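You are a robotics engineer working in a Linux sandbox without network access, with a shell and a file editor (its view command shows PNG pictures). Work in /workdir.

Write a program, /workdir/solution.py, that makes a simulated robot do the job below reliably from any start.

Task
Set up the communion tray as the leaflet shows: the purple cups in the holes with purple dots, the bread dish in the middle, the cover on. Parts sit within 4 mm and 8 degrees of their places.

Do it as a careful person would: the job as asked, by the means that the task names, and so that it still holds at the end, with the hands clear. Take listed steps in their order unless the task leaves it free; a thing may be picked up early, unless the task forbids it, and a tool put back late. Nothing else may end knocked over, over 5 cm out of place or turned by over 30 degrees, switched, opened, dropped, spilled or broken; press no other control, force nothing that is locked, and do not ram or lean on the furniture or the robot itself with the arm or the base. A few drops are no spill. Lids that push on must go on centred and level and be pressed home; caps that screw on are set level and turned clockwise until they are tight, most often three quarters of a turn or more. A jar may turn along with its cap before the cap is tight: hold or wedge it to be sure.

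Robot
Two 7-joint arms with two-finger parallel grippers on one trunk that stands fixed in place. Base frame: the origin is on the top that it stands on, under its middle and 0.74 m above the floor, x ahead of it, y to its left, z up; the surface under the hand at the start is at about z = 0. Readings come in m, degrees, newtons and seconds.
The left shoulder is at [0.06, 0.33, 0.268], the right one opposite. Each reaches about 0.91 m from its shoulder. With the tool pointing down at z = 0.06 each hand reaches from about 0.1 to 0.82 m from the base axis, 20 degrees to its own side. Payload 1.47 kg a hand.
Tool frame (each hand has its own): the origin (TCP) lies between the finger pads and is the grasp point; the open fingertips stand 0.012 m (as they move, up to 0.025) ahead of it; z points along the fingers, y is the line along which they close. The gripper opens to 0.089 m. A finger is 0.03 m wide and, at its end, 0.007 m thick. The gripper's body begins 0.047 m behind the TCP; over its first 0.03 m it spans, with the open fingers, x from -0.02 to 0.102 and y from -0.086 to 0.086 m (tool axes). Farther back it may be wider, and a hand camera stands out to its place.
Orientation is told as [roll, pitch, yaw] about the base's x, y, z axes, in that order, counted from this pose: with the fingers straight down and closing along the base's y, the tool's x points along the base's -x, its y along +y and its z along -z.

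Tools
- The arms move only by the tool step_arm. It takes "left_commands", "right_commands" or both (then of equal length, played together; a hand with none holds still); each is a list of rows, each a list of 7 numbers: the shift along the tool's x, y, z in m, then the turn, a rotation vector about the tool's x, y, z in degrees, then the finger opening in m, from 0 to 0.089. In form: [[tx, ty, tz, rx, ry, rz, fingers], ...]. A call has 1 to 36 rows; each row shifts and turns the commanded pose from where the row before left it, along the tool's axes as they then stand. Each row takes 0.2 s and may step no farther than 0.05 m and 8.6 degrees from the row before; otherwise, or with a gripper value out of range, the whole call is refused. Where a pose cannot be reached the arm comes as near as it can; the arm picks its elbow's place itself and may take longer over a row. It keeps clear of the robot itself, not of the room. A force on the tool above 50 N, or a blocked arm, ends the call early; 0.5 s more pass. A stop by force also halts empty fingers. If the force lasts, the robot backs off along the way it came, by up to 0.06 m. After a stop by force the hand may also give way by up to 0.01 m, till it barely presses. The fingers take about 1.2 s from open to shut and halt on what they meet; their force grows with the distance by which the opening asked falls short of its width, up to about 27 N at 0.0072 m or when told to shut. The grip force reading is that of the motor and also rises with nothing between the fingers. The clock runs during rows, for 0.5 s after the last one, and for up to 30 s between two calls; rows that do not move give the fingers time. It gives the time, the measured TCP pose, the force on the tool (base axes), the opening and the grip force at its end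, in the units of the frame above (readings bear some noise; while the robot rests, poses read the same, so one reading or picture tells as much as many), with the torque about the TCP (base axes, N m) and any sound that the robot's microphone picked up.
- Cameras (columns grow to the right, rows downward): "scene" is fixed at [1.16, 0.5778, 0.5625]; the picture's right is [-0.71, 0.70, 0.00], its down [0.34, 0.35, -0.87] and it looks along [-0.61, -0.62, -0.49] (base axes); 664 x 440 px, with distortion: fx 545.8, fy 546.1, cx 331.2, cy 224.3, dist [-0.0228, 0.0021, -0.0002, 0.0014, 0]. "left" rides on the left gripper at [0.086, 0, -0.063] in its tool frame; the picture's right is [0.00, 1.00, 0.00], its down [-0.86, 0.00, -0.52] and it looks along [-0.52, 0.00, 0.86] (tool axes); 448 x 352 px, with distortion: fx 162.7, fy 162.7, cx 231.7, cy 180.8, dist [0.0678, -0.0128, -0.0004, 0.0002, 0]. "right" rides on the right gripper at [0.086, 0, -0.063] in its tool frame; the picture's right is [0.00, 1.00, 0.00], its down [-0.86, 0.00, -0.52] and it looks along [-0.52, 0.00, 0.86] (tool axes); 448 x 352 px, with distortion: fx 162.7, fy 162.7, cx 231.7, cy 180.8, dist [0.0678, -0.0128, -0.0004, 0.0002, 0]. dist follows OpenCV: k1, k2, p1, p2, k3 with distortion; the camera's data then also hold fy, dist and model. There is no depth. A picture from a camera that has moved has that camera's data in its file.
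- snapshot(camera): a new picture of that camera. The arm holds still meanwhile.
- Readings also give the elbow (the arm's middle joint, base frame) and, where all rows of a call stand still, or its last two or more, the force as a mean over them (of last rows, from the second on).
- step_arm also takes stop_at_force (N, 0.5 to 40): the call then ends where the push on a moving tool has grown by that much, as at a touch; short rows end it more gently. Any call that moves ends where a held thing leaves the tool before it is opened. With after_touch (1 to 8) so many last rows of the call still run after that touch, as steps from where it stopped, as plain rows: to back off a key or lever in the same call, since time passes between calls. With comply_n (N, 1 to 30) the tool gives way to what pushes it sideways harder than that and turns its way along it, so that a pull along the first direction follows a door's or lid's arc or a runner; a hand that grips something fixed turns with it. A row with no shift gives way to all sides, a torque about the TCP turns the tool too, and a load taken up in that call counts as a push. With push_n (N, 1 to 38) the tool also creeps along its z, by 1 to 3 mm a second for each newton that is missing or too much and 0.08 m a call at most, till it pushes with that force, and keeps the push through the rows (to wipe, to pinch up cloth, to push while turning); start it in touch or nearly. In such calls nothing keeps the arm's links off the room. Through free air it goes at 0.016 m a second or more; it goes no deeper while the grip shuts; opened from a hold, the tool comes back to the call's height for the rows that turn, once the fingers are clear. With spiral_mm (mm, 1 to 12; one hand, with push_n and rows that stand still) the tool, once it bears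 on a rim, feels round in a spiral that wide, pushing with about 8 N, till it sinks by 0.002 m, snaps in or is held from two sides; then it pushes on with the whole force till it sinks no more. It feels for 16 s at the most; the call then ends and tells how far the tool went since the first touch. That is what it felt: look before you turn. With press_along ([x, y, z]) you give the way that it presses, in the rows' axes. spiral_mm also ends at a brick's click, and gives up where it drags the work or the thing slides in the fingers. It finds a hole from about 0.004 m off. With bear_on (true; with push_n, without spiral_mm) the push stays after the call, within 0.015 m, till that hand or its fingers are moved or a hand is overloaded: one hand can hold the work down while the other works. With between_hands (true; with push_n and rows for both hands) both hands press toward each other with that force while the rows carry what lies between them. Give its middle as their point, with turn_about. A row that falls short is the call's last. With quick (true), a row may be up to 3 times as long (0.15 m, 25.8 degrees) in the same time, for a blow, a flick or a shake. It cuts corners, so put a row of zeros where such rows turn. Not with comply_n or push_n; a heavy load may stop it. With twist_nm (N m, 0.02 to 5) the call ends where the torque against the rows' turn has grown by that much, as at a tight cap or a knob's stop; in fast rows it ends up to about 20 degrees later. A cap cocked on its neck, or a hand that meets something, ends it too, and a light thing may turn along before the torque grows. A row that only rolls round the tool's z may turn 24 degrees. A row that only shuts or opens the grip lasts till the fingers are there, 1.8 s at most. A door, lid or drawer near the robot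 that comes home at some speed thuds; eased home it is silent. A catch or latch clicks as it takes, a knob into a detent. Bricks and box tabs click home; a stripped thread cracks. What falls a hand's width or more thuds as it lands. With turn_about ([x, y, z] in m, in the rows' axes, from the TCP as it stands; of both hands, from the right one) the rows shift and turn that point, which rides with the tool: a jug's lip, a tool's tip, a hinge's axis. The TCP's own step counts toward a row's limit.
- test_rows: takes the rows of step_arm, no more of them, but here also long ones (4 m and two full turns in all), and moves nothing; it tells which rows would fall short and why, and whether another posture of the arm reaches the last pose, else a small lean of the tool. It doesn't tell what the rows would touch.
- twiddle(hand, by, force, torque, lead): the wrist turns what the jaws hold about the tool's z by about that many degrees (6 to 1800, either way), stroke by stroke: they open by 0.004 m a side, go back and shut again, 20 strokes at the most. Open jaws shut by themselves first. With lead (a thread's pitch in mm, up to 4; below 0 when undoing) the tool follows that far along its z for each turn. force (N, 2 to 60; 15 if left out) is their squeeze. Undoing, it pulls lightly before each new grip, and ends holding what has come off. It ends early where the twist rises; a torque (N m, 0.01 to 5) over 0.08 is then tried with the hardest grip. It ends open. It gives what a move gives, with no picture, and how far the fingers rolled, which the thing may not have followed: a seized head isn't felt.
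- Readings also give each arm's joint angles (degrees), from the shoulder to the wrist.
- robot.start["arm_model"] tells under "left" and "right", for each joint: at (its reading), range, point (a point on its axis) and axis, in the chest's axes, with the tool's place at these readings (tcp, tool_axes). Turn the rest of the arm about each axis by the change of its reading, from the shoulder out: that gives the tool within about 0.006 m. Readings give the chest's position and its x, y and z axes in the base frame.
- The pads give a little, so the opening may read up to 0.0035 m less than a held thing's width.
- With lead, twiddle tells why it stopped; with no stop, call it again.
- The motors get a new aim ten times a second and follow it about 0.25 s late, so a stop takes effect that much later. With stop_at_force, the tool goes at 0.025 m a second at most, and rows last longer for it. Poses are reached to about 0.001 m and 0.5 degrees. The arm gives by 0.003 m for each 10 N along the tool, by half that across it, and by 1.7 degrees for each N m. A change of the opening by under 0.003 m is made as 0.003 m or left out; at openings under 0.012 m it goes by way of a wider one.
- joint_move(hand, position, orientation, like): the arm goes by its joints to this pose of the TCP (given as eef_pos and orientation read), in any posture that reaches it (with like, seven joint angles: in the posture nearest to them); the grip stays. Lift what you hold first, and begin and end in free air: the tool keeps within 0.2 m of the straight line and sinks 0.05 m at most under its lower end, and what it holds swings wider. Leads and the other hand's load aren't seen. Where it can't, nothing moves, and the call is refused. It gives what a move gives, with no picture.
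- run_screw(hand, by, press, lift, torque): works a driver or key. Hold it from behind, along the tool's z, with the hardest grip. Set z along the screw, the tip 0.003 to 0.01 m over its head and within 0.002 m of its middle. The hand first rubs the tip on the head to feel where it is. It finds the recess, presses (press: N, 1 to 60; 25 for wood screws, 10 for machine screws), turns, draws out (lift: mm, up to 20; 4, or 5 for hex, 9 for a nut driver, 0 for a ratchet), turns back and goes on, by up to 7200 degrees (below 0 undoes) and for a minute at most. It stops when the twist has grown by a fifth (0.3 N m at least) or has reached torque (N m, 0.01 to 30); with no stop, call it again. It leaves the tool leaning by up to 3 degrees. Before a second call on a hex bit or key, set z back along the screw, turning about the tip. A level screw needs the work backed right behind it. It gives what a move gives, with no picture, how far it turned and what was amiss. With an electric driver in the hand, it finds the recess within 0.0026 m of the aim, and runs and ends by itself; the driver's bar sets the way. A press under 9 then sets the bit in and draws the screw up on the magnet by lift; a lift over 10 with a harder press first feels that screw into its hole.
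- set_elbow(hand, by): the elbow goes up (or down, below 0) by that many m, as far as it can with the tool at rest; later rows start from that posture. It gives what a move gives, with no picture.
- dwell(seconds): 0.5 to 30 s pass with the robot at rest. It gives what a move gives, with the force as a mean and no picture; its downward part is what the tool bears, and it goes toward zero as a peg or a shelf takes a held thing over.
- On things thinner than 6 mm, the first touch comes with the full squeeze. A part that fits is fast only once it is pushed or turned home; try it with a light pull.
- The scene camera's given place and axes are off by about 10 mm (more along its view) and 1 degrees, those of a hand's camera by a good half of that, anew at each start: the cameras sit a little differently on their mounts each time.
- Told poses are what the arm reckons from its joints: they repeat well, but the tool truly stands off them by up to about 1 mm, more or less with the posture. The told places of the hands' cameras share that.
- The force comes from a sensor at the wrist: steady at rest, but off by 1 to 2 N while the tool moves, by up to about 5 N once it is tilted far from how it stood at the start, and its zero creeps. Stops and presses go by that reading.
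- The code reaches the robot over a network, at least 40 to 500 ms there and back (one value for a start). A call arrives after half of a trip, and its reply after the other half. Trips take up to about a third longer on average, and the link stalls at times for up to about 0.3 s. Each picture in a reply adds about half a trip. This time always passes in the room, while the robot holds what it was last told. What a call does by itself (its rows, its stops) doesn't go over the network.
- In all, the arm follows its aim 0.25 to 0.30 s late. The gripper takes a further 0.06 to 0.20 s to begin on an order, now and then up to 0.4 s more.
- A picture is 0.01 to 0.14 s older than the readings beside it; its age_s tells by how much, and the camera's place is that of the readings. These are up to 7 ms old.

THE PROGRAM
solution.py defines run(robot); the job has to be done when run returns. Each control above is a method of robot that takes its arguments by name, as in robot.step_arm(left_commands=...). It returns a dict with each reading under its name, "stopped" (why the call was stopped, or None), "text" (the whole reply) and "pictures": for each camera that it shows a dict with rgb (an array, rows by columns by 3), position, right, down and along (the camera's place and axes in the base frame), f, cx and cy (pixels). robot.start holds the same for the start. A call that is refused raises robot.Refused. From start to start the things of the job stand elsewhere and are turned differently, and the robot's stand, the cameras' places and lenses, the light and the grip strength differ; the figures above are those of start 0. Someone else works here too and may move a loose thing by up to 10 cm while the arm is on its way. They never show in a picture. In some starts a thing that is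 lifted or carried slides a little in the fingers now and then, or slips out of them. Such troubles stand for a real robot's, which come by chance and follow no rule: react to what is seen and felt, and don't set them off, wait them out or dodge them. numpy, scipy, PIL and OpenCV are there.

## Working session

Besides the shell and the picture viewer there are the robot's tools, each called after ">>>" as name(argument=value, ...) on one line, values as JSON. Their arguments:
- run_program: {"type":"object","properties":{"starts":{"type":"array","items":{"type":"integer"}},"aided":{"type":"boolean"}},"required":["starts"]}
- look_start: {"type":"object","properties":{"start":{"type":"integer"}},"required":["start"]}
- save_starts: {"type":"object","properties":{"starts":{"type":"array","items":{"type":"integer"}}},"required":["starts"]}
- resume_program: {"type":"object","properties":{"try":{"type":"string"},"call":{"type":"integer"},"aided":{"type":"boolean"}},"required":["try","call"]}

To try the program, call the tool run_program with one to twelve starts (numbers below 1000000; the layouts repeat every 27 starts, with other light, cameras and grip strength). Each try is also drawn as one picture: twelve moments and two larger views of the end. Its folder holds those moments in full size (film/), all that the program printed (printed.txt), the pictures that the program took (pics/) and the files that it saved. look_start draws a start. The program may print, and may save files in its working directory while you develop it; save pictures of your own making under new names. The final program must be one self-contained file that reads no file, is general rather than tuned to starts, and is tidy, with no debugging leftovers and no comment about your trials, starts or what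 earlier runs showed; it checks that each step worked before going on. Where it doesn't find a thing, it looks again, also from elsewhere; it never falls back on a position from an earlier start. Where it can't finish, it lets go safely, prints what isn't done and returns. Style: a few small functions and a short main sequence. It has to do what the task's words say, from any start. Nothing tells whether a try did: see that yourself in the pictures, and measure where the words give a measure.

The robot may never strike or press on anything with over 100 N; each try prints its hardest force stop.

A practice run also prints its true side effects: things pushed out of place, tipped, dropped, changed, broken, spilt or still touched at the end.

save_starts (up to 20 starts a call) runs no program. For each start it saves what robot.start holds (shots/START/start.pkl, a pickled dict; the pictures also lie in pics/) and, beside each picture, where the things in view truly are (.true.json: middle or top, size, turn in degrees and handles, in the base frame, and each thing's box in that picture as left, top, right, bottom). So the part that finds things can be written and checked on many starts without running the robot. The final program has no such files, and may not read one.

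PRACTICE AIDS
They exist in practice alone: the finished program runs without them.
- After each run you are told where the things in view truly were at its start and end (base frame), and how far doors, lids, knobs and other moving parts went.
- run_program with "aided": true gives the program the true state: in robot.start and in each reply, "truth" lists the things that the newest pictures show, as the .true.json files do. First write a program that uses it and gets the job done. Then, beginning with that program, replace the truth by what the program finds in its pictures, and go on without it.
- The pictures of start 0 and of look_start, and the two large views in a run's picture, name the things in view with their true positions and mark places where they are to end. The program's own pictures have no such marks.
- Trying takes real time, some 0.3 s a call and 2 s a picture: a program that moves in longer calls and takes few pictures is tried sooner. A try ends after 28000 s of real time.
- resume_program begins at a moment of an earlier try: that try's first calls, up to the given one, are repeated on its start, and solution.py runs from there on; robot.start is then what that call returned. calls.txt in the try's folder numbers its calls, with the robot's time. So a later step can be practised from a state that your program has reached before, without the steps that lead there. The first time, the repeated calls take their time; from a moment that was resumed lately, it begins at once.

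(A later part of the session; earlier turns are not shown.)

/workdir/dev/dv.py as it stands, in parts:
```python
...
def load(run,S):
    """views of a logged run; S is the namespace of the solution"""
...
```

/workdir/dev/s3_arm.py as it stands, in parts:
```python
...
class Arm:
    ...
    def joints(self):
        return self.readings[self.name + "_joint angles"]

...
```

```bash
cd /workdir/dev; cat s4_job.py; cat log.py; cat mk.sh; cat hd.py
```

```text
# ---------------------------------------------------------------- finding things

STOCK = {(CUP, "purple"): 4, (CUP, "white"): 8, (DISH, "gold"): 1, (COVER, "gold"): 1}
GUESSES = {INSERT: [resting(INSERT, ground, yaw)
                    for ground in np.arange(-0.012, 0.04, 0.01) for yaw in range(0, 90, 6)],
           COVER: [resting(COVER, ground, colour="gold") for ground in (MAT, 0.021, 0.035)],
           TRAY: [resting(TRAY, 0)],
           EMPTY_TRAY: [resting(EMPTY_TRAY, 0)]}


def find(arm, kind, near, plausible=lambda part: True):
    """Looks around, from near a point outward, until one picture shows a large part."""
    for point in arm.lookouts(near):
        chart = Map([arm.look(point, 0.2, offset=(0.02, 0))])
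        fits = [chart.polished(guess) for _, guess in chart.ranked(chart.spot(GUESSES[kind], 3))]
        for score, part in sorted(fits, key=lambda pair: -pair[0]):
            if score > 0.5 and plausible(part) and part.colour in (None, colour_of(chart.views, part)):
                return part


def needed(found, name):
    if not found:
        raise Mishap(f"the {name} is not to be seen")
    return found


def calibrate(arm, insert):
    """Finds how the camera sits on the hand, and its colour cast, from all round the insert."""
    views = []
    for yaw, tilt, aside in ((180, 0, 0), (180, 0, 0.11), (200, 10, -0.07), (240, 0, 0), (190, 20, 0.06),
                             (150, -15, 0), (100, 20, 0), (55, 0, 0), (120, 0, 0.06)):
        views.append(arm.look(insert.pos, 0.145, yaw, tilt, (0.03, aside * arm.side)))
        insert = fit(views, insert, leeway(0.02, 0.02, 2, 5), (9, 7, 5, 4, 3, 2, 2), mount_slack=[0.01] * 3 + [1] * 3)
        if support(views[-1:], insert) < 0.5:
            arm.mount = arm.told_mount
            raise Mishap("the insert is not where it was")
    steel = insert.point(0.7 * HOLES[WHITE_HOLES])
    arm.grey = np.median(np.vstack([sample(view.hue, view.project(steel)) for view in views]), 0)
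    arm.calibrated = True
    return insert


def two_views(arm, part):
    ahead = 0.06 if part.kind in (CUP, DISH) else 0.035
    height = max(CLEAR + 0.01, part.pos[2] + 0.06)
    return [arm.look(part.middle, height, offset=(ahead, side)) for side in (-0.04, 0.04)]


def inspect(views, part):
    """Measures a part anew in pictures of the place where it should be."""
    chart = Map(views)
    nearby = [guess for guess in chart.spot([part.moved(-part.pos * FLAT)], 12) if apart(guess.pos, part.pos) < 0.025]
    score, found = chart.polished(chart.ranked([part] + nearby)[0][1])
    if score < 0.42 or part.colour not in (None, colour_of(views, found)):
        raise Mishap(f"the {part.kind.name} is not where it was")
    return found


def loose_parts(chart, ground):
    """What may be a cup, the dish or the cover in the pictures, each with its support."""
    searches = [([resting(CUP, ground)], 16), ([lying_cup(ground, yaw) for yaw in range(0, 360, 15)], 40),
                ([resting(DISH, ground)], 4), ([resting(COVER, ground)], 3)]
    for guesses, count in searches:
        for score, part in chart.ranked(chart.spot(guesses, count)):
            if part.kind in (DISH, COVER) and support(facing(chart.views, part), part) > 0.25:
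                score, part = chart.polished(part)
            part.colour = colour_of(facing(chart.views, part), part)
            if score > 0.36 and (part.kind, part.colour) in STOCK:
                yield score, part


def overlap(one, other):
    large = max(one.kind, other.kind, key=lambda kind: kind.radius)
    return apart(one.middle, other.middle) < large.radius + 0.008 * (large is not COVER)


def likeliest(found, known, shunned):
    """The best supported finds that overlap nothing, as many of each sort as there are besides the known parts."""
    chosen = []
    for _, part in sorted(found, key=lambda pair: (pair[1].kind is CUP, -pair[0])):
        alike = sum((other.kind, other.colour) == (part.kind, part.colour) for other in known + chosen)
        if alike < STOCK[part.kind, part.colour] and not any(overlap(part, other) for other in shunned + chosen):
            chosen.append(part)
    return chosen


# ---------------------------------------------------------------- the job

STEPS = {"the insert in the tray": [INSERT],
         "the purple cups in their holes": PURPLE_HOLES,
         "the white cups in their holes": WHITE_HOLES,
         "the bread dish in the middle": [MIDDLE],
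         "the cover on": [COVER]}
SWEEP = [(0.46, 0.1), (0.6, 0.08), (0.7, 0.13), (0.72, 0.3), (0.59, 0.27), (0.46, 0.3),
         (0.46, 0.48), (0.59, 0.46), (0.71, 0.46)]
AHEAD = np.array([0.5, 0, 0])


class Job:
    def __init__(self, robot):
        readings = dict(robot.start)
        self.left, self.right = self.arms = [Arm(robot, readings, name) for name in ("left", "right")]
        self.tray = self.insert = None
        self.loose = None       # the parts that are not yet in their places; None while they are not known
        self.seated = {}        # the parts that were seen in their places
        self.homes = {}         # for each kind the tool's pose at which such a part was last taken from the table
        self.leads = {INSERT: (self.right, AHEAD - [0, 0.3, 0]), COVER: (self.left, AHEAD + [0, 0.3, 0])}
        self.charts, self.surveys = {}, 0

    def other(self, arm):
        return self.left if arm is self.right else self.right

    def use(self, arm):
        self.other(arm).park()
        return arm

    def nearer(self, point):
        return self.left if point[1] > 0 else self.right

    def on_tray(self, part):
        return self.tray is not None and apart(part.middle, self.tray.pos) < 0.09 + part.kind.radius

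    def seat(self, hole):
        """The part that belongs into this hole, as it sits there."""
        kind = DISH if hole == MIDDLE else CUP
        colour = "gold" if hole == MIDDLE else "purple" if hole in PURPLE_HOLES else "white"
        return Part(kind, at_height(self.insert.point(HOLES[hole]), kind.seat), LEVEL, colour)

    # ------------------------------------------------------------ looking

    def check_holes(self, views, holes):
        for hole in holes:
            seat = self.seat(hole)
            slanted = [view for view in views if apart(view.eye, seat.pos) > 0.04]
            rim = seat.drawn_as(lambda eye: [circle(0.495 * seat.kind.width, 0, 40)])
            rim = fit(slanted, rim, leeway(0.0015, 0.001, 0), (2, 1.5))
            colour = colour_of(slanted, rim) or "white"
            self.seated.pop(hole, None)
            if support(slanted, rim) > 0.38 and colour == seat.colour:
                self.seated[hole] = seat

    def laden_insert(self):
        return self.insert.drawn_as(lambda eye: insert_outline(eye, self.seated))

    def check_tray(self, arm):
        """Measures the tray and the insert in it and sees which holes hold their parts."""
        tray = needed(find(arm, TRAY, self.tray.pos, lambda part: apart(part.pos, self.tray.pos) < 0.13), "tray")
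        views = [arm.look(tray.pos, CLEAR + 0.01, yaw, offset=(0.02, 0)) for yaw in (180, 250, 110)]
        insert = self.laden_insert().moved((tray.pos - self.insert.pos) * FLAT)
        fits = [fit(views, insert.moved(0, turn * UP), leeway(0.002, 0, 0, 3)) for turn in range(-45, 45, 5)]
        self.insert = max(fits, key=lambda part: support(views, part))
        self.tray = fit(views, tray.moved((self.insert.pos - tray.pos) * FLAT), leeway(0.002, 0, 0), (2, 1.5))
        self.check_holes(views, range(len(HOLES)))
        return views

    def survey(self):
        """Searches the table for the loose parts, each time from somewhat different places."""
        shift, found = 0.03 * heading(137.0 * self.surveys) * (self.surveys > 0), []
        self.surveys += 1
        for arm in (self.right, self.left):
            self.use(arm)
            if not arm.calibrated:
                calibrate(arm, needed(find(arm, INSERT, self.insert.pos), "insert"))
            self.charts[arm] = Map([arm.look(np.array([x, y * arm.side, 0]) + shift, 0.18) for x, y in SWEEP])
            found += loose_parts(self.charts[arm], MAT / 2)
        self.check_tray(self.left)
        self.loose = likeliest(found, self.filled(), [self.tray])
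        self.leads.update({COVER: (self.nearer(part.pos), part.pos) for part in self.loose if part.kind is COVER})

    def filled(self):
        return [part for part in self.seated.values() if part.kind in (CUP, DISH)]

    def sight(self, kind):
        """Finds the insert or the cover, and the hand for it. The search begins where it was last."""
        def beside_or_above_tray(part):
            return self.tray is None or apart(part.pos, self.tray.pos) > 0.05 or part.pos[2] > kind.seat - 0.008

        first, near = self.leads[kind]
        for arm in (first, self.other(first)):
            part = find(self.use(arm), kind, near, beside_or_above_tray)
            if part:
                self.leads[kind] = arm, part.pos
                return arm, inspect(two_views(arm, part), part) if arm.calibrated else calibrate(arm, part)
        raise Mishap(f"the {kind.name} is not to be seen")

    # ------------------------------------------------------------ handling

    def others(self, part):
        """What stands in the way of a hand that goes for this part."""
        known = (self.loose or []) + self.filled() + [self.tray] * (not self.on_tray(part))
        return [other for other in known if other.kind is not part.kind or apart(other.middle, part.middle) > 0.015]

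    def best_grasp(self, arm, part, yaw=180):
        """The clearance, TCP and axes of the roomiest grasp; among equals, the one nearest to this yaw."""
        hand, others = hand_points(part.kind.width + 0.016), self.others(part)
        rated = [(clearance(tcp + hand @ axes.T, others), tcp, axes) for tcp, axes in grasps(arm, part)]
        return max(rated, key=lambda grasp: min(grasp[0], 0.012)
                   - 1e-5 * abs(arm.yaw_and_lean(grasp[2])[0] - arm.wrapped(yaw)))

    def pick(self, arm, part, yaw=180):
        self.loose = self.loose and [other for other in self.loose if other is not part]
        views = two_views(arm, part)
        part = inspect(views, part)
        _, tcp, axes = self.best_grasp(arm, part, yaw)
        hover = axes[:, 2] * (0.04 if part.kind is COVER else 0.029)
        arm.opening = part.kind.width + 0.016
        arm.travel(at_height(tcp, max(CLEAR, tcp[2] + 0.05)), axes)
        arm.move(tcp - hover, axes)
        view = arm.snap()
        seen = fit([*views, view], part, part.kind.slack, (5, 4, 3, 2, 1.5))
        if support([view], seen) < 0.3 or support(views, seen) < 0.3:
            raise Mishap(f"the {part.kind.name} is not where it was")
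        tcp = tcp + seen.pos - part.pos
        arm.move(tcp - hover, axes)
        if arm.feel(tcp):
            raise Mishap(f"the fingers met something on the way to the {part.kind.name}")
        if part.kind in (CUP, DISH) or part.kind not in self.homes or not self.on_tray(part):
            self.homes[part.kind] = arm.pos, arm.axes
        arm.close_on(seen)

    def carry(self, arm, tcp, axes):
        """Takes the held part over a place, with its foot clear of what lies on the way."""
        hang = arm.pos[2] - arm.in_hand().pos[2] + arm.held.kind.foot
        way = np.linspace(arm.pos, tcp, 30)
        tops = [top for other in (self.loose or []) + self.filled() for x, y, top, radius in other.discs
                if apart(way, np.array([x, y, 0])).min() < radius + max(0.06, arm.held.kind.radius)]
        arm.travel(at_height(tcp, max([0.05, *tops]) + 0.012 + hang), axes)

    def place(self, arm, goal, yaw):
        """Lowers the held part into its place; goal(view) gives that place as a picture shows it."""
        kind = arm.held.kind
        self.carry(arm, *arm.pose_for(goal(None), yaw))
        for nudge in ((0, 0), (0.002, 0), (-0.002, 0), (0, 0.002), (0, -0.002)):
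            tcp, axes = arm.pose_for(goal(None), yaw)
            arm.move(tcp + UP * (0.048 if kind is CUP else kind.entry + 0.018), axes)
            view = arm.check_grip()
            tcp, axes = arm.pose_for(goal(view), yaw)
            tcp += axes[:, :2] @ nudge
            arm.move(tcp + UP * (kind.entry + 0.012), axes, exact=True)
            arm.move(tcp + UP * (kind.entry + 0.005), axes)
            if arm.feel(tcp - 0.008 * UP) and arm.pos[2] - tcp[2] < 0.55 * kind.entry:
                arm.let_go()
                return arm.withdraw()
        raise Mishap(f"the {kind.name} does not go into its place")

    def put_back(self, arm):
        tcp, axes = self.homes[arm.held.kind]
        self.carry(arm, tcp, axes)
        arm.move(tcp + 0.015 * UP, axes)
        arm.feel(tcp - 0.008 * UP)
        arm.let_go()
        arm.withdraw()

    def free_spot(self, arm, part, lean):
        """A bare place for the part, and a yaw at which the hand has room to lean outward there."""
        others, ring, rated = self.others(part) + [self.tray], circle(0.04, 0.01, 12)[:, 0], []
        centre = AHEAD + [0, 0.33 * arm.side, 0]
        ground = [(spot, margin) for spot, margin in self.charts[arm].open_ground(self.tray)
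                  if spot[0] > 0.42 and arm.side * spot[1] > 0.15]
        for yaw in arm.side * np.array([55, 70, 85, 100]):
            axes = tool_axes(yaw) @ spin([0, lean, 0])
            hand = np.vstack([hand_points(0.06) @ axes.T + 0.043 * UP, ring])
            rated += [(min(margin, 0.045) + 2 * min(clearance(spot + hand, others), 0.02) - 0.04 * apart(spot, centre),
                       spot, yaw) for spot, margin in ground if arm.reaches(spot + [0.03, 0, 0], axes)]
        return max(needed(rated, "free place"), key=lambda entry: entry[0])[1:]

    def shift(self, arm, part):
        """Moves a part to a free place. A lying cup is tipped up so far that it rocks onto its foot."""
        spot, yaw = self.free_spot(arm, part, 66 * (part.tilt > 35))
        self.pick(arm, part)
        slope = np.degrees(np.arctan2(arm.held.axis[0], -arm.held.axis[2]))
        lean = min(slope - 18, 66) if 35 < slope < 94 else 0
        axes = tool_axes(yaw) @ spin([0, lean, 0]) if abs(slope) > 35 else arm.pose_for(spot, yaw)[1]
        down = replace(part, pos=axes @ arm.held.pos, axes=axes @ arm.held.axes)
        rims = [circle(part.kind.radius, 0, 24), circle(part.kind.discs[-1][1], -part.kind.foot, 24)]
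        tcp = spot - down.middle * FLAT - down.point(np.vstack(rims)[:, 0])[:, 2].min() * UP
        self.carry(arm, tcp, tool_axes(yaw))
        arm.move(arm.pos, axes)
        arm.move(tcp + 0.012 * UP, axes, exact=True)
        if not arm.feel(tcp - 0.01 * UP):
            raise Mishap("the table was not felt")
        down = arm.in_hand()
        arm.let_go(0.025)
        arm.move(arm.pos - 0.04 * axes[:, 2] + 0.025 * UP)
        arm.travel(at_height(arm.pos, CLEAR), tool_axes(yaw))
        if down.tilt < 35:
            down = replace(part, pos=at_height(down.point(-part.kind.foot * UP), spot[2] + part.kind.foot), axes=LEVEL)
        self.loose.append(down)

    def ready(self, parts):
        """The part that is easiest to take. If it lies or is hemmed in, that is mended and None returned."""
        rooms = {part: self.best_grasp(self.nearer(part.pos), part)[0] for part in parts}
        part = max(parts, key=lambda part: (rooms[part] > 0.001, part.tilt < 35, round(min(rooms[part], 0.01), 3),
                                            self.nearer(part.pos).pos[2] < 0.25, -apart(part.pos, self.tray.pos)))
        arm = self.use(self.nearer(part.pos))
        neighbours = [other for other in self.loose if other is not part and other.kind is not COVER
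                      and apart(other.middle, part.middle) < 0.07]
        if rooms[part] < 0.001 and neighbours:
            self.shift(arm, min(neighbours, key=lambda other: apart(other.middle, part.middle)))
        elif part.tilt > 35:
            self.shift(arm, part)
        else:
            return part

    # ------------------------------------------------------------ the steps

    def follow(self, hole, view):
        """The place of the part in this hole, corrected by a picture if there is one."""
        if view:
            insert = fit([view], self.laden_insert(), leeway(0.002, 0, 0, 1), (3, 2, 1.5))
            if support([view], insert) < 0.3:
                raise Mishap("the tray is not where it was")
            self.insert = insert
        return self.seat(hole).pos

    def fill(self, holes):
        """Takes one step toward filling these holes, which are for parts of one sort."""
        sort = self.seat(holes[0])
        parts = [part for part in self.loose if part.kind is sort.kind and part.colour == sort.colour]
        part = self.ready(needed(parts, f"next {sort.colour} {sort.kind.name}"))
        if part:
            arm = self.nearer(part.pos)
            hole = max(holes, key=lambda hole: arm.side * self.seat(hole).pos[1])
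            across = bearing(self.insert.axes @ HOLES[hole]) + 90
            yaw = arm.side * (85 + (arm.side * across - 85) % 180)
            self.pick(arm, part, yaw)
            self.place(arm, lambda view: self.follow(hole, view), yaw)
            self.check_holes([arm.snap()], [hole])
            if hole not in self.seated:
                raise Mishap(f"the {part.kind.name} does not sit in its place")

    def sits(self, part):
        """Whether the insert or the cover sits centred, level and square on the tray."""
        period, yaw = (90, 0) if part.kind is INSERT else (180, 90)
        askew = (bearing(part.axes[:, 0]) - yaw + period / 2) % period - period / 2
        return (apart(part.point(-part.kind.foot * UP), self.tray.pos) < 0.004 and part.tilt < 2.5
                and abs(part.pos[2] - part.kind.seat) < 0.004 and abs(askew) < 6)

    def set_on_tray(self, kind):
        """Takes one step toward having the insert or the cover in its place."""
        arm, part = self.sight(kind)
        if not self.on_tray(part):
            if kind is INSERT:
                tray = needed(find(arm, EMPTY_TRAY, AHEAD), "tray")
                self.tray = inspect(two_views(arm, tray), tray)
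            else:
                self.check_tray(arm)
                if len(self.filled()) < len(HOLES):
                    raise Mishap("a part has left its place")
            self.pick(arm, part)
            self.place(arm, lambda view: at_height(self.tray.pos, kind.seat), 180 if kind is INSERT else 90 * arm.side)
            self.leads[kind] = arm, self.tray.pos
        elif self.sits(part):
            self.seated[kind] = part
            if kind is INSERT:
                self.insert = resting(INSERT, kind.seat - kind.foot, bearing(part.axes[:, 0])).moved(part.pos * FLAT)
        else:
            print(f"The {kind.name} does not sit right and is taken off again.")
            self.pick(arm, part)
            self.put_back(arm)

    def open_steps(self):
        """The steps that are not done, each with its empty places."""
        steps = {name: [place for place in places if place not in self.seated] for name, places in STEPS.items()}
        return {name: places for name, places in steps.items() if places}

    def advance(self):
        places = next(iter(self.open_steps().values()))
        if places[0] in (INSERT, COVER):
            self.set_on_tray(places[0])
        elif self.loose is None:
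            self.survey()
        else:
            self.fill(places)

    def recover(self):
        """Puts back what a hand still holds, lifts the hands and forgets where the loose parts are."""
        for arm in self.arms:
            if arm.held:
                self.put_back(arm)
            arm.rise(0.2)
        self.loose = None

    def finish(self):
        for arm in self.arms:
            arm.park()


def attempt(action):
    """Does the action and tells whether it went as planned."""
    try:
        action()
        return True
    except Mishap as mishap:
        print(f"Not as planned: {mishap}.")
        return False


def run(robot):
    job = Job(robot)
    attempt(job.right.park)
    progress = patience = 0
    while job.open_steps() and patience < 14:
        if not attempt(job.advance) and not any(attempt(job.recover) for _ in range(3)):
            break
        patience = 0 if len(job.seated) > progress else patience + 1
        progress = max(progress, len(job.seated))
    attempt(job.finish)
    print("Not done: " + "; ".join(job.open_steps()) if job.open_steps() else "The tray is set up.")


import pickle as _pk, sys as _sys, traceback as _tb, time as _time
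_F = open('log.txt', 'w'); _LOG = []; _S = {'truth': [], 'clock': 0}
def _w(*a): print(f"{_S['clock']:6.1f} #{len(_LOG)}", *a, file=_F, flush=True)
def _near(p):
    T = [o for o in _S['truth'] if p.kind.name.split()[-1] in o['name'].split()[-1]]
    if not T: return ''
    o = min(T, key=lambda o: length(o['centre'] - p.middle))
    c = p.point(UP * {'cup':-.019,'bread dish':-.016,'tray':-.014,'insert':.0065,'cover':-.042}[p.kind.name])
    return f" d{((c - o['centre']) * 1000).round(1)} t{o['tilt']} y{o['yaw']}" if length(c - o['centre']) < .03 else ' FALSE'
def _d(x):
    if isinstance(x, Part): return f"<{x.colour or ''} {x.kind.name} {x.middle.round(4)} t{x.tilt:.0f} b{bearing(x.axis if x.tilt > 20 else x.axes[:, 0]):.0f}{_near(x)}>"
    if isinstance(x, Arm): return x.name
    if isinstance(x, np.ndarray): return str(x.round(4)) if x.size < 7 else 'M'
    if isinstance(x, (list, tuple)): return '[' + ' '.join(map(_d, x[:16])) + ']'
    if isinstance(x, float): return f'{x:.3f}'
    if isinstance(x, View): return f'v{x.call}'
    return str(x) if isinstance(x, (int, str, bool, type(None))) else ''
class _Log:
    def __init__(s, robot):
        s.r = robot; s.start = robot.start; s.Refused = robot.Refused; _LOG.append(('start', {}, robot.start)); s.known = list(robot.start.get('truth') or [])
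    def __getattr__(s, name):
        def call(**k):
            out = getattr(s.r, name)(**k); _LOG.append((name, k, out)); _S['clock'] = out.get('clock', _S['clock'])
            if name == 'snapshot' and out.get('truth') is not None: _S['truth'] = out['truth']
            if name == 'joint_move': _w('  joint_move', out[k['hand'] + '_joint angles'])
            if out.get('stopped') and 'as much as was asked' not in out['stopped']: _w('  STOP', out['stopped'][:150])
            if 'sound' in out.get('text', ''): _w('  SOUND', [l for l in out['text'].split('\n') if 'sound' in l])
            return out
        return call
def _wrap(owner, name, before=False, only=None):
    f = owner[name] if isinstance(owner, dict) else getattr(owner, name)
    def g(*a, **k):
        who = _sys._getframe(1).f_code.co_name
        if only and who not in only: return f(*a, **k)
        if before: _w(name, _d(a))
        r = f(*a, **k)
        if who == 'check_grip': _w('   prior', _near(a[1]))
        if not before: _w(' ', who + '.' + name, _d([x for x in a if isinstance(x, (Arm, list, np.ndarray)) and name != 'ranked'][:2]), '->', _d(r[:1] if name == 'ranked' else r))
        return r
    if isinstance(owner, dict): owner[name] = g
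    else: setattr(owner, name, g)
_G = globals()
for _n in ('pick', 'place', 'shift', 'recover', 'put_back'): _wrap(Job, _n, True)
for _n in ('best_grasp',): _wrap(Job, _n, only=('pick',))
for _n in ('free_spot',): _wrap(Job, _n)
_wrap(Map, 'polished', only=('find', 'inspect'))
_wrap(Job, 'sits')
_wrap(_G, 'calibrate')
_wrap(_G, 'fit', only=('check_grip', 'follow', 'pick'))
_snap, _feel, _grip, _move, _survey, _holes, _init = Arm.snap, Arm.feel, Arm.grip, Arm.move, Job.survey, Job.check_holes, Mishap.__init__
def _snap2(s):
    _LOG.append(('mount', s.name, (s.mount, s.grey))); v = _snap(s); v.call = len(_LOG) - 1; return v
def _feel2(s, pos, force=3):
    r = _feel(s, pos, force); _w('  feel', r, ((s.pos - pos) * 1000).round(1), 'z', s.pos[2]); return r
def _grip2(s, o):
    try: _grip(s, o)
    finally: _w('  grip', round(o, 4), s.gap, s.readings[s.name + '_finger_force'], s.readings[s.name + '_ft_force'])
def _move2(s, pos, axes=None, **k):
    try: _move(s, pos, axes, **k)
    finally:
        j = s.readings[s.name + '_joint angles']
        if length(s.pos - pos) > .004 or abs(j[2]) > 80 or abs(j[4]) > 100 or abs(j[6]) > 168 or (s.side < 0 and j[1] > 47): _w('  MOVE', s.name, pos.round(3), ((s.pos - pos) * 1000).round(1), j)
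def _survey2(s):
    _survey(s); r = s.loose
    if True:
        keep = _S['truth']; _S['truth'] = [o for c in _LOG[-140:] if c[0] == 'snapshot' for o in c[2].get('truth') or []]
        _w('survey\n' + '\n'.join('           ' + _d(p) for p in r)); _S['truth'] = keep
    return r
def _holes2(s, views, holes):
    _holes(s, views, holes); _w('  holes', len(s.filled()), _S.pop('sup', None), *([_d(s.insert), _d(s.tray)] if len(holes) > 1 else []))
_sup = support
def support(views, part):
    r = _sup(views, part)
    if _sys._getframe(1).f_code.co_name == 'check_holes': _S.setdefault('sup', []).append(f'{r:.2f}{(colour_of(views, part) or "-")[0]}')
    elif _sys._getframe(1).f_code.co_name in ('pick', 'follow'): _w('    support', round(r, 2))
    return r
def _init2(s, *a):
    _init(s, *a); _w('MISHAP', *a)
Arm.snap, Arm.feel, Arm.grip, Arm.move, Job.survey, Job.check_holes, Mishap.__init__ = _snap2, _feel2, _grip2, _move2, _survey2, _holes2, _init2
_run = run
def run(robot):
    L = _Log(robot)
    try:
        _run(L)
    except Exception:
        _w(_tb.format_exc()); raise
    finally:
        _w('cpu', _time.process_time())
        _pk.dump(_LOG, open('log.pkl', 'wb'))
cd /workdir/dev
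if [ "$1" = final ]; then cat s1_geo.py s2_vis.py s3_arm.py s4_job.py > ../solution.py; else cat s1_geo.py s2_vis.py s3_arm.py s4_job.py log.py > ../solution.py; fi
python3 -m py_compile ../solution.py && wc -l ../solution.py; rm -rf ../__pycache__
import sys; sys.path.insert(0,'/workdir/dev')
exec(''.join(open(f'/workdir/dev/{n}.py').read() for n in ('s1_geo','s2_vis','s3_arm','s4_job')))
from dv import *
def crop(v,p,half,zoom,gain=1):
    im=cv2.resize(np.clip(v.picture['rgb'][...,::-1]*float(gain),0,255).astype(np.uint8),None,fx=zoom,fy=zoom,interpolation=cv2.INTER_CUBIC)
    return cv2.getRectSubPix(im,(2*half*zoom,2*half*zoom),tuple(map(float,np.clip((v.project(p)+.5)*zoom,0,[448*zoom-1,352*zoom-1]))))
def tru(v,name,near=None):
    T=[o for o in v.truth if name in o['name']]
    return min(T,key=lambda o:0 if near is None else length(o['centre']-near)) if T else None
def surveys(run):
    V,arms,T=load(run,globals()); G=[]
    for v in V:
        if abs(v.tcp[2]-.18)<.008:
            if G and G[-1][-1].arm is v.arm and v.call-G[-1][-1].call<8: G[-1].append(v)
            else: G.append([v])
    return [g for g in G if len(g)>=8]
def truths(g):
    T=[]
    for v in g:
        for o in v.truth:
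            if any(k in o['name'] for k in('n cup','dish','cover')) and not any(o['name']==q['name'] and length(np.subtract(o['centre'],q['centre']))<.005 for q in T): T.append(o)
    return T
def centre(p): return p.point(UP*{'cup':-.019,'bread dish':-.016,'tray':-.014,'insert':.0065,'cover':-.042}[p.kind.name])
```

```bash
cd /workdir; ls; ls runs | tail -12; cat dev/dv.py; for s in 5 15 14; do echo == $s; grep -nE "MISHAP|STOP|MOVE" runs/018_start$s/log.txt | head -20; done
```

```text
dev
pics
runs
shots
solution.py
start0
v
016_start9
017_start9
018_start1
018_start10
018_start11
018_start12
018_start14
018_start15
018_start16
018_start5
018_start6
018_start8
import pickle,glob,sys,os
import numpy as np, cv2
from scipy.spatial.transform import Rotation
np.set_printoptions(precision=4,suppress=True,linewidth=200)
class FakeArm:
    def __init__(s,st,name): s.st,s.name=st,name; s.side=1 if name=='left' else -1
    pos=property(lambda s:np.array(s.st[s.name+'_eef_pos']))
    axes=property(lambda s:Rotation.from_euler('xyz',s.st[s.name+'_orientation'],degrees=True).as_matrix()@np.diag([-1.,1,-1]))
    gap=property(lambda s:s.st[s.name+'_finger_gap'])
def load(run,S):
    """views of a logged run; S is the namespace of the solution"""
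    L=pickle.load(open(glob.glob(f'/workdir/runs/{run}/log.pkl')[0],'rb'))
    st=dict(L[0][2]); arms={h:FakeArm(st,h) for h in('left','right')}
    for h,a in arms.items():
        p=st['pictures'][h]; a.mount=np.r_[S['told_axes'](p).T@(p['position']-a.pos),0,0,0]
    V=[]
    for i,(name,k,out) in enumerate(L[1:],1):
        if name=='snapshot':
            if k['camera']!='scene':
                v=S['View'](arms[k['camera']],out['pictures'][k['camera']]); v.truth=out.get('truth'); v.call=i; V.append(v)
        elif name=='mount':
            arms[k].mount,arms[k].grey=out
        elif name not in('test_rows','note'): st.update(out)
    return V,arms,L[0][2].get('truth')
def draw(view,parts,zoom=4,half=None,gain=1):
    im=cv2.resize(np.clip(view.picture['rgb'][...,::-1]*float(gain),0,255).astype(np.uint8),None,fx=zoom,fy=zoom,interpolation=cv2.INTER_CUBIC)
    for p in parts:
        uv,n,w=view.trace(p,p.lines(view.eye))
        for q,k in zip(uv,w):
            if abs(q).max()<3000: cv2.circle(im,tuple(np.round((q+.5)*zoom-.5).astype(int)),1,(0,0,255) if k>0 else (255,128,0),-1)
    if half:
        c=(view.project(parts[0].point(np.array([0,0,-.012])))+.5)*zoom
        im=cv2.getRectSubPix(im,(2*half*zoom,2*half*zoom),tuple(map(float,np.clip(c,0,[448*zoom-1,352*zoom-1]))))
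    return im
def sheet(ims,cols,name='a'):
    ims=list(ims)
    while len(ims)%cols: ims.append(ims[0]*0)
    cv2.imwrite(f'/workdir/v/{name}.png',np.vstack([np.hstack(ims[k:k+cols]) for k in range(0,len(ims),cols)]))
== 5
5:  30.0 #20   STOP stopped in row 9 (right hand): the arm was blocked (upper arm on something outside); the commanded pose is now the measured one
6:  30.0 #20 MISHAP the right arm was stopped
7:  30.0 #20   MOVE right [ 0.371 -0.393  0.145] [15.9 16.2 -5.5] [-13.4, -29.8, 6.3, 164.8, 5.2, 31.0, 10.6]
9:  31.2 #21   STOP stopped in row 2 (right hand): the arm was blocked (upper arm on something outside); the commanded pose is now the measured one
10:  31.2 #21 MISHAP the right arm was stopped
11:  31.2 #21   MOVE right [ 0.387 -0.377  0.2  ] [ -1.   -0.1 -56.1] [-13.4, -30.6, 6.1, 164.2, 5.2, 32.9, 10.7]
13:  33.3 #22   STOP stopped in row 2 (right hand): the arm was blocked (upper arm on something outside); the commanded pose is now the measured one
14:  33.3 #22 MISHAP the right arm was stopped
15:  33.3 #22   MOVE right [ 0.386 -0.377  0.2  ] [  6.   -8.5 -55.1] [-14.1, -28.5, 5.0, 162.4, 4.9, 33.0, 9.6]
17:  34.7 #23   STOP stopped in row 2 (right hand): the arm was blocked (upper arm on something outside); the commanded pose is now the measured one
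18:  34.7 #23 MISHAP the right arm was stopped
19:  34.7 #23   MOVE right [ 0.392 -0.386  0.2  ] [ -1.3  -0.4 -32.6] [-14.1, -31.4, 4.6, 159.9, 4.7, 39.2, 9.7]
== 15
4:  28.4 #19   STOP stopped in row 8 (right hand): the arm was blocked (upper arm on something outside); the commanded pose is now the measured one
5:  28.4 #19 MISHAP the right arm was stopped
6:  28.4 #19   MOVE right [ 0.323 -0.427  0.145] [24.1 23.3 -4.6] [-26.1, -38.7, 13.2, 168.5, 15.6, 38.4, 2.2]
8:  30.4 #20   STOP stopped in row 2 (right hand): the arm was blocked (upper arm on something outside); the commanded pose is now the measured one
9:  30.4 #20 MISHAP the right arm was stopped
10:  30.4 #20   MOVE right [ 0.347 -0.403  0.2  ] [ -2.8   0.5 -57.6] [-22.8, -38.8, 8.7, 168.2, 11.6, 39.7, 5.1]
12:  32.7 #21   STOP stopped in row 2 (right hand): the arm was blocked (upper arm on something outside); the commanded pose is now the measured one
13:  32.7 #21 MISHAP the right arm was stopped
14:  32.7 #21   MOVE right [ 0.344 -0.403  0.2  ] [ -2.4  -0.2 -24.6] [-20.3, -43.1, 4.4, 164.6, 7.6, 48.0, 7.8]
124: 330.7 #280 MISHAP the fingers met something on the way to the cup
152: 429.8 #362 MISHAP the fingers met something on the way to the cup
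180: 529.3 #444 MISHAP the fingers met something on the way to the cup
207: 633.9 #525 MISHAP the fingers met something on the way to the cup
235: 734.6 #607 MISHAP the fingers met something on the way to the cup
263: 834.9 #689 MISHAP the fingers met something on the way to the cup
290: 935.6 #770 MISHAP the fingers met something on the way to the cup
== 14
92: 217.8 #235 MISHAP the fingers met something on the way to the cup
148: 352.5 #363 MISHAP the fingers met something on the way to the cup
176: 424.5 #445 MISHAP the fingers met something on the way to the cup
204: 503.7 #527 MISHAP the fingers met something on the way to the cup
232: 579.0 #609 MISHAP the fingers met something on the way to the cup
259: 654.1 #690 MISHAP the fingers met something on the way to the cup
286: 735.7 #771 MISHAP the fingers met something on the way to the cup
315: 821.6 #854 MISHAP the fingers met something on the way to the cup
```

```bash
cd /workdir; ls runs/018_start5 runs/018_start5/film; cat runs/018_start5/calls.txt | head -30; python3 - <<'E'
import pickle
for s in (5,15):
    L=pickle.load(open(f'runs/018_start{s}/log.pkl','rb'))
    for i,(n,k,o) in enumerate(L[:30]):
        if n=='step_arm': print(s,i,o['right_eef_pos'],o['right_orientation'],o['right_elbow'],o['right_joint angles'],o['right_ft_force'],bool(o['stopped']))
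    print(L[0][2]['arm_model']['right'] if s==5 else '')
E
```

```text
runs/018_start5:
calls.txt
film
film.png
log.pkl
log.txt
pics
printed.txt
solution.py

runs/018_start5/film:
00_0s.png
01_5s.png
02_5s.png
03_11s.png
04_17s.png
05_17s.png
06_24s.png
07_24s.png
08_30s.png
09_37s.png
10_37s.png
11_37s.png
1 5.4 s step_arm
2 10.9 s step_arm
3 12.9 s step_arm
4 13.3 s snapshot
5 16.6 s step_arm
6 17.0 s snapshot
7 18.8 s step_arm
8 21.0 s joint_move
9 21.4 s snapshot
10 23.7 s step_arm
11 24.1 s snapshot
12 26.7 s step_arm
13 27.1 s snapshot
14 30.0 s step_arm
15 31.2 s step_arm
16 33.3 s step_arm
17 34.7 s step_arm
18 36.6 s step_arm
5 1 [0.4696, -0.4602, 0.2594] [-0.2, -0.1, 179.7] [0.0561, -0.3769, 0.5619] [32.1, -12.6, -46.1, 120.8, -9.5, 68.5, -9.4] [-0.1, -0.2, 0.0] False
5 2 [0.4695, -0.4603, 0.2595] [-0.2, -0.1, 179.9] [0.0561, -0.3769, 0.5619] [32.1, -12.7, -46.1, 120.8, -9.6, 68.5, -9.6] [0.0, -0.1, 0.1] False
5 3 [0.4808, -0.2998, 0.1998] [0.3, 0.1, 179.9] [0.0771, -0.355, 0.5638] [40.4, -8.9, -34.9, 129.8, -6.4, 57.7, 9.4] [0.3, -0.2, 0.2] False
5 6 [0.4322, -0.3516, 0.1448] [-0.1, -0.2, 180.0] [0.05, -0.3801, 0.5611] [37.4, -15.2, -40.3, 143.7, -12.8, 48.8, 6.7] [0.1, -0.5, 0.3] False
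5 9 [0.433, -0.4626, 0.1448] [-0.1, 0.3, 179.9] [0.0579, -0.379, 0.5619] [31.5, -11.8, -50.4, 139.7, -11.9, 48.2, -10.3] [0.5, -0.3, 0.4] False
5 13 [0.4347, -0.2662, 0.1459] [0.1, 9.9, 159.9] [0.025, -0.3059, 0.563] [-8.6, -16.9, 20.7, 150.5, 1.1, 36.9, 31.0] [0.6, 0.0, 0.4] False
5 16 [0.4498, -0.3235, 0.1448] [-0.4, 0.0, 120.0] [0.068, -0.3152, 0.565] [-17.3, -9.1, 18.0, 141.2, 4.1, 47.3, 57.7] [0.2, -0.3, 0.4] False
5 19 [0.3868, -0.3769, 0.1395] [-3.2, 13.6, 157.3] [-0.0369, -0.3012, 0.548] [-13.4, -29.8, 6.3, 164.8, 5.2, 31.0, 10.6] [0.2, -0.2, 0.2] True
5 20 [0.3858, -0.377, 0.1439] [-3.3, 13.1, 157.1] [-0.0402, -0.3009, 0.547] [-13.4, -30.6, 6.1, 164.2, 5.2, 32.9, 10.7] [0.3, -0.4, 0.2] True
5 21 [0.3918, -0.3855, 0.1449] [-3.3, 12.6, 156.9] [-0.0299, -0.3031, 0.5511] [-14.1, -28.5, 5.0, 162.4, 4.9, 33.0, 9.6] [0.2, -0.2, 0.5] True
5 22 [0.3905, -0.3859, 0.1674] [-3.4, 11.9, 156.7] [-0.044, -0.3, 0.545] [-14.1, -31.4, 4.6, 159.9, 4.7, 39.2, 9.7] [0.3, -0.4, -0.4] True
5 23 [0.4698, -0.4604, 0.2597] [0.0, -0.2, 179.9] [0.067, -0.335, 0.5662] [-14.0, -8.5, -3.4, 120.9, -0.6, 67.8, -17.0] [0.4, -0.5, 0.4] False
{'at': [82.19, -25.33, -49.14, 119.92, -19.33, 78.0, -139.89], 'range': [[-175.0, 175.0], [-116.0, 118.0], [-175.0, 175.0], [-3.0, 181.0], [-175.0, 175.0], [-95.0, 178.0], [-175.0, 175.0]], 'point': [[0.06, -0.33, 0.0], [0.06, -0.33, 0.0], [0.043, -0.4542, 0.2649], [0.0865, -0.4288, 0.2796], [0.3709, -0.2228, 0.2798], [0.3709, -0.2228, 0.2798], [0.429, -0.1739, 0.1828]], 'axis': [[0.0, 0.0, 1.0], [-0.9907, 0.1358, 0.0], [-0.0581, -0.4238, 0.9039], [-0.5553, 0.7662, 0.3236], [0.7481, 0.6301, -0.2082], [-0.6443, 0.7648, -0.0002], [-0.0002, -0.0004, -1.0]], 'slides': [False, False, False, False, False, False, False], 'tcp': [0.429, -0.1739, 0.033], 'tool_axes':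 [[-1.0, 0.0001, 0.0002], [0.0001, 1.0, -0.0004], [-0.0002, -0.0004, -1.0]]}
15 1 [0.4695, -0.46, 0.2601] [0.2, 0.1, -179.9] [0.068, -0.3259, 0.5661] [-26.5, -9.0, 8.4, 121.3, 1.3, 67.5, -18.7] [0.1, -0.4, -0.3] False
15 2 [0.4696, -0.4603, 0.2602] [0.1, 0.1, 179.9] [0.069, -0.326, 0.5662] [-26.5, -9.0, 8.4, 121.2, 1.3, 67.5, -18.6] [0.1, -0.3, -0.2] False
15 3 [0.4792, -0.2989, 0.1997] [0.1, 0.0, -179.9] [0.0731, -0.3151, 0.5649] [-16.5, -8.0, 20.1, 130.0, 3.1, 57.5, 1.7] [-0.2, -0.1, 0.1] False
15 6 [0.3873, -0.3861, 0.1453] [-0.1, 0.2, -179.8] [0.0129, -0.2951, 0.5601] [-24.1, -20.9, 14.4, 151.7, 6.9, 48.6, -15.5] [-0.3, -0.1, 0.2] False
15 9 [0.3872, -0.4947, 0.1451] [-0.1, -0.4, 179.7] [0.05, -0.3191, 0.565] [-31.2, -12.8, 4.5, 145.0, 1.2, 48.1, -27.4] [-0.4, 0.2, 0.1] False
15 12 [0.3862, -0.3014, 0.1448] [-0.1, 10.1, 160.4] [-0.0371, -0.2711, 0.5431] [-18.8, -31.0, 28.0, 160.3, 15.2, 39.5, 15.4] [-0.4, -0.1, 0.3] False
15 15 [0.3976, -0.36, 0.1448] [-0.1, 0.0, 119.8] [0.0219, -0.2741, 0.558] [-34.1, -21.2, 28.9, 150.3, 13.4, 49.2, 44.6] [0.2, 0.1, -0.1] False
15 18 [0.3467, -0.4033, 0.1404] [-4.2, 11.3, 151.2] [-0.0629, -0.2558, 0.529] [-26.1, -38.7, 13.2, 168.5, 15.6, 38.4, 2.2] [-0.2, -0.2, -0.1] True
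15 19 [0.3439, -0.4028, 0.1424] [-4.5, 10.3, 150.8] [-0.0692, -0.267, 0.529] [-22.8, -38.8, 8.7, 168.2, 11.6, 39.7, 5.1] [0.0, -0.2, 0.2] True
15 20 [0.3415, -0.403, 0.1754] [-4.9, 9.8, 150.5] [-0.0911, -0.2701, 0.5179] [-20.3, -43.1, 4.4, 164.6, 7.6, 48.0, 7.8] [-0.2, -0.3, 0.3] True
15 21 [0.3412, -0.4027, 0.2] [-4.9, 9.8, 150.5] [-0.099, -0.2659, 0.511] [-20.5, -45.3, 4.2, 161.6, 7.1, 53.2, 8.1] [-0.3, -0.1, 0.5] False
15 22 [0.3982, -0.3854, 0.2002] [0.0, -0.1, 179.9] [-0.0041, -0.311, 0.5581] [-13.6, -23.0, 4.1, 144.2, 1.8, 58.9, -10.7] [-0.4, 0.0, 0.2] False
15 25 [0.3827, -0.381, 0.1443] [0.0, -0.2, 179.8] [0.006, -0.313, 0.5599] [-13.3, -21.1, 4.3, 152.6, 2.1, 48.7, -10.4] [-0.5, 0.2, -0.1] False
15 28 [0.3831, -0.4928, 0.1451] [-0.2, -0.1, -179.7] [0.0391, -0.3291, 0.565] [-20.1, -13.9, -6.6, 146.1, -2.0, 47.9, -25.5] [0.3, -0.1, -0.1] False
```

View /workdir/runs/018_start5/film/08_30s.png

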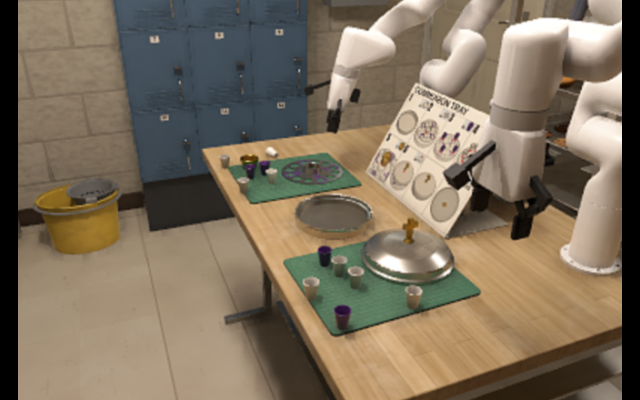

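```bash
cd /workdir; cat > dev/fk.py <<'E'
import pickle,numpy as np
from scipy.spatial.transform import Rotation as R
np.set_printoptions(precision=3,suppress=True,linewidth=200)
def fk(m,q):
    P=[np.array(p,float) for p in m['point']]+[np.array(m['tcp'],float)]; A=[np.array(a,float) for a in m['axis']]
    for i in range(7):
        r=R.from_rotvec(A[i]/np.linalg.norm(A[i])*(q[i]-m['at'][i]),degrees=True)
        for j in range(i+1,8): P[j]=P[i]+r.apply(P[j]-P[i])
        for j in range(i+1,7): A[j]=r.apply(A[j])
    return np.array(P)+[0,0,.268],np.array(A)
E
python3 - <<'E'
exec(open('/workdir/dev/fk.py').read())
for s in (5,15):
    L=pickle.load(open(f'/workdir/runs/018_start{s}/log.pkl','rb'))
    m=L[0][2]['arm_model']['right']
    print([(o['name'],o['centre'],o['size'],o['yaw'],o['tilt']) for o in L[0][2]['truth'] if 'cup' not in o['name']])
    for i,(n,k,o) in enumerate(L[:24]):
        if n=='step_arm' and i>8:
            P,A=fk(m,o['right_joint angles']); print(s,i,bool(o['stopped']),'elbow',P[3],'wrist',P[4],'j7',P[6],'a5',A[4],'a6',A[5])
E
```

```text
[('communion tray', [0.521, -0.054, 0.014], [0.195, 0.195, 0.028], 85.0, 0), ('bread dish', [0.63, -0.448, 0.022], [0.056, 0.056, 0.032], 90.0, 0), ('tray cover', [0.444, 0.18, 0.058], [0.205, 0.205, 0.104], -174.0, 0)]
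5 9 False elbow [ 0.058 -0.379  0.562] wrist [ 0.357 -0.449  0.392] j7 [ 0.432 -0.462  0.295] a5 [ 0.738 -0.133 -0.662] a6 [0.18  0.984 0.003]
5 13 False elbow [ 0.025 -0.306  0.563] wrist [ 0.321 -0.266  0.378] j7 [ 0.411 -0.257  0.294] a5 [ 0.712  0.068 -0.699] a6 [-0.182  0.979 -0.089]
5 16 False elbow [ 0.068 -0.315  0.565] wrist [ 0.372 -0.321  0.391] j7 [ 0.449 -0.324  0.294] a5 [ 0.737 -0.027 -0.675] a6 [0.04  0.999 0.004]
5 19 True elbow [-0.036 -0.301  0.548] wrist [ 0.256 -0.352  0.36 ] j7 [ 0.351 -0.371  0.285] a5 [ 0.693 -0.135 -0.708] a6 [0.201 0.98  0.01 ]
5 20 True elbow [-0.04  -0.3    0.547] wrist [ 0.256 -0.353  0.366] j7 [ 0.351 -0.371  0.29 ] a5 [ 0.71  -0.139 -0.69 ] a6 [0.203 0.979 0.012]
5 21 True elbow [-0.03  -0.303  0.55 ] wrist [ 0.265 -0.361  0.369] j7 [ 0.358 -0.381  0.291] a5 [ 0.704 -0.15  -0.694] a6 [0.227 0.974 0.02 ]
5 22 True elbow [-0.044 -0.3    0.545] wrist [ 0.266 -0.362  0.393] j7 [ 0.359 -0.381  0.314] a5 [ 0.765 -0.164 -0.623] a6 [0.227 0.974 0.022]
5 23 False elbow [ 0.068 -0.335  0.566] wrist [ 0.398 -0.438  0.507] j7 [ 0.47  -0.46   0.409] a5 [ 0.883 -0.273 -0.381] a6 [ 0.295  0.956 -0.001]
[('communion tray', [0.535, -0.029, 0.014], [0.195, 0.195, 0.028], 100.0, 0), ('bread dish', [0.63, -0.398, 0.022], [0.056, 0.056, 0.032], 90.0, 0), ('tray cover', [0.452, 0.243, 0.058], [0.205, 0.205, 0.104], 92.0, 0)]
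15 9 False elbow [ 0.05  -0.319  0.565] wrist [ 0.322 -0.46   0.393] j7 [ 0.388 -0.495  0.295] a5 [ 0.655 -0.344 -0.672] a6 [ 0.464  0.886 -0.002]
15 12 False elbow [-0.037 -0.271  0.543] wrist [ 0.271 -0.282  0.375] j7 [ 0.361 -0.293  0.292] a5 [ 0.752 -0.089 -0.654] a6 [ 0.078  0.996 -0.045]
15 15 False elbow [ 0.022 -0.274  0.558] wrist [ 0.324 -0.34   0.391] j7 [ 0.397 -0.36   0.294] a5 [ 0.729 -0.205 -0.653] a6 [0.271 0.963 0.001]
15 18 True elbow [-0.063 -0.256  0.529] wrist [ 0.229 -0.363  0.367] j7 [ 0.316 -0.399  0.287] a5 [ 0.706 -0.295 -0.643] a6 [0.435 0.898 0.065]
15 19 True elbow [-0.069 -0.267  0.529] wrist [ 0.228 -0.368  0.37 ] j7 [ 0.315 -0.4    0.289] a5 [ 0.723 -0.27  -0.636] a6 [0.396 0.916 0.061]
15 20 True elbow [-0.091 -0.27   0.518] wrist [ 0.225 -0.373  0.404] j7 [ 0.313 -0.402  0.323] a5 [ 0.806 -0.276 -0.523] a6 [0.359 0.932 0.06 ]
15 21 False elbow [-0.099 -0.266  0.511] wrist [ 0.225 -0.373  0.429] j7 [ 0.313 -0.401  0.347] a5 [ 0.847 -0.292 -0.444] a6 [0.353 0.934 0.059]
15 22 False elbow [-0.004 -0.311  0.558] wrist [ 0.324 -0.371  0.447] j7 [ 0.398 -0.385  0.35 ] a5 [ 0.84  -0.16  -0.519] a6 [ 0.187  0.982 -0.001]
```

```bash
cd /workdir; ls runs/018_start15/film runs/018_start5/pics | head -40; python3 - <<'E'
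import cv2,numpy as np,glob,pickle
ims=[]
for s in (5,15):
    L=pickle.load(open(f'/workdir/runs/018_start{s}/log.pkl','rb'))
    ims.append(L[0][2]['pictures']['scene']['rgb'][...,::-1])
for f in ('runs/018_start5/film/06_24s.png','runs/018_start5/film/09_37s.png'):
    ims.append(cv2.resize(cv2.imread(f),(664,440)))
cv2.imwrite('v/a.png',np.vstack([np.hstack(ims[:2]),np.hstack(ims[2:])]))
E
```

```text
runs/018_start15/film:
00_0s.png
01_34s.png
02_71s.png
03_122s.png
04_180s.png
05_250s.png
06_348s.png
07_479s.png
08_634s.png
09_784s.png
10_915s.png
11_1023s.png

runs/018_start5/pics:
000_left.json
000_left.png
000_right.json
000_right.png
000_scene.json
000_scene.png
006_right.json
006_right.png
009_right.json
009_right.png
012_right.json
012_right.png
015_right.json
015_right.png
017_right.json
017_right.png
```

View /workdir/v/a.png

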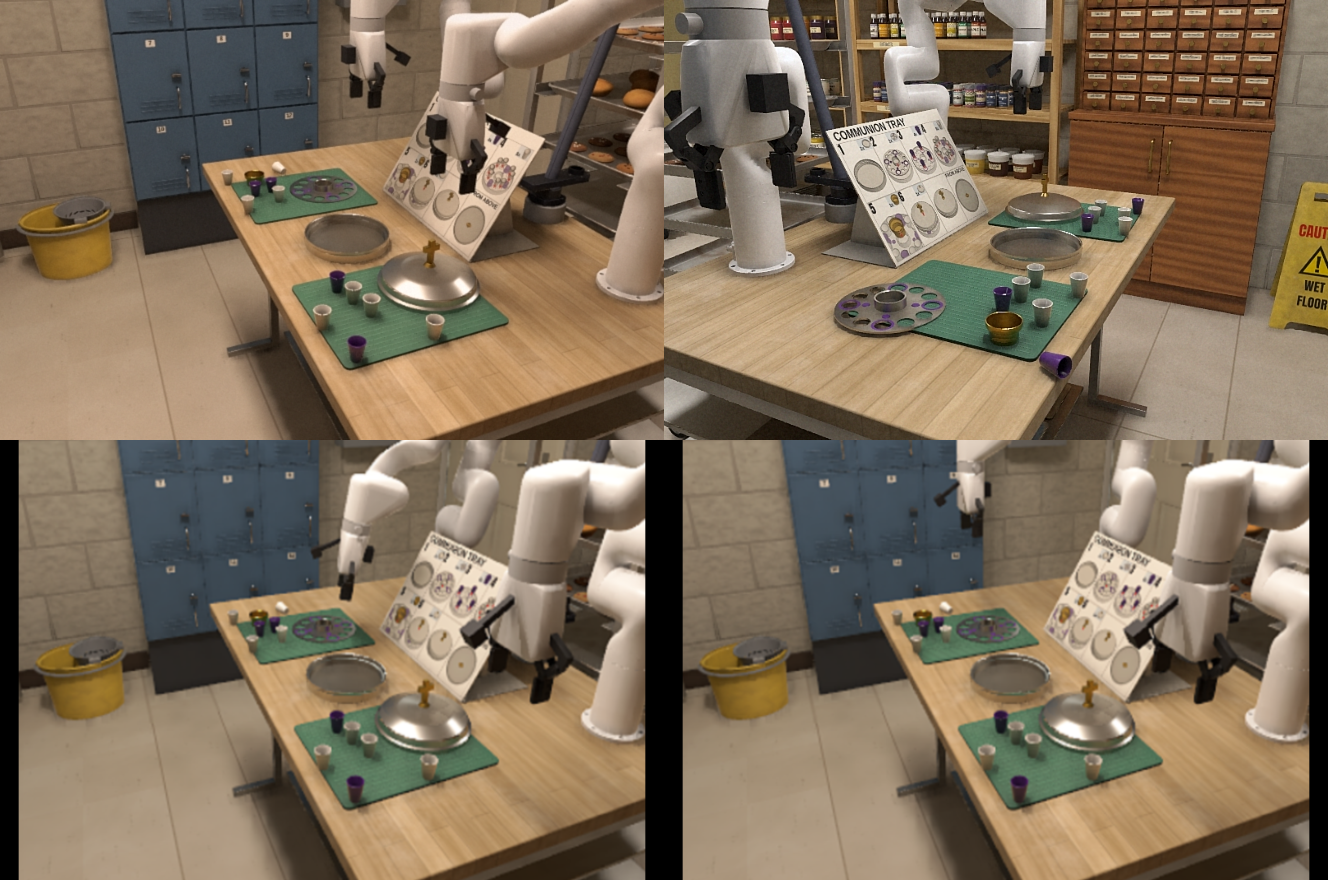

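```bash
cd /workdir; cat > dev/u22.py <<'E'
import pickle,glob,numpy as np,os
rows={}
for f in sorted(glob.glob('/workdir/runs/*/log.pkl')):
    run=f.split('/')[3]
    try: L=pickle.load(open(f,'rb'))
    except Exception as e: continue
    s=int(run.split('start')[1].split('_')[0])%27
    tray=[o['centre'] for c in L if isinstance(c[2],dict) for o in (c[2].get('truth') or []) if o['name']=='communion tray'][:1]
    for c in L:
        o=c[2]
        if isinstance(o,dict) and 'right_joint angles' in o:
            j=o['right_joint angles']
            rows.setdefault(s,{'tray':None,'j':set()})
            if tray: rows[s]['tray']=tray[0]
            rows[s]['j'].add((round(j[0]),round(j[1]),round(j[2]),round(j[3]),'B' if o.get('stopped') and 'blocked' in o['stopped'] else ''))
pickle.dump(rows,open('/workdir/dev/joints.pkl','wb'))
for s in sorted(rows):
    J=sorted(rows[s]['j'],key=lambda j:j[1])
    print(s,rows[s]['tray'],[j for j in J if j[1]<-24][:7])
E
time python3 dev/u22.py
```

```text
Traceback (most recent call last):
  File "/workdir/dev/u22.py", line 8, in <module>
    tray=[o['centre'] for c in L if isinstance(c[2],dict) for o in (c[2].get('truth') or []) if o['name']=='communion tray'][:1]
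                                               ~^^^
IndexError: tuple index out of range

real	0m0.170s
user	0m0.208s
sys	0m0.030s
```

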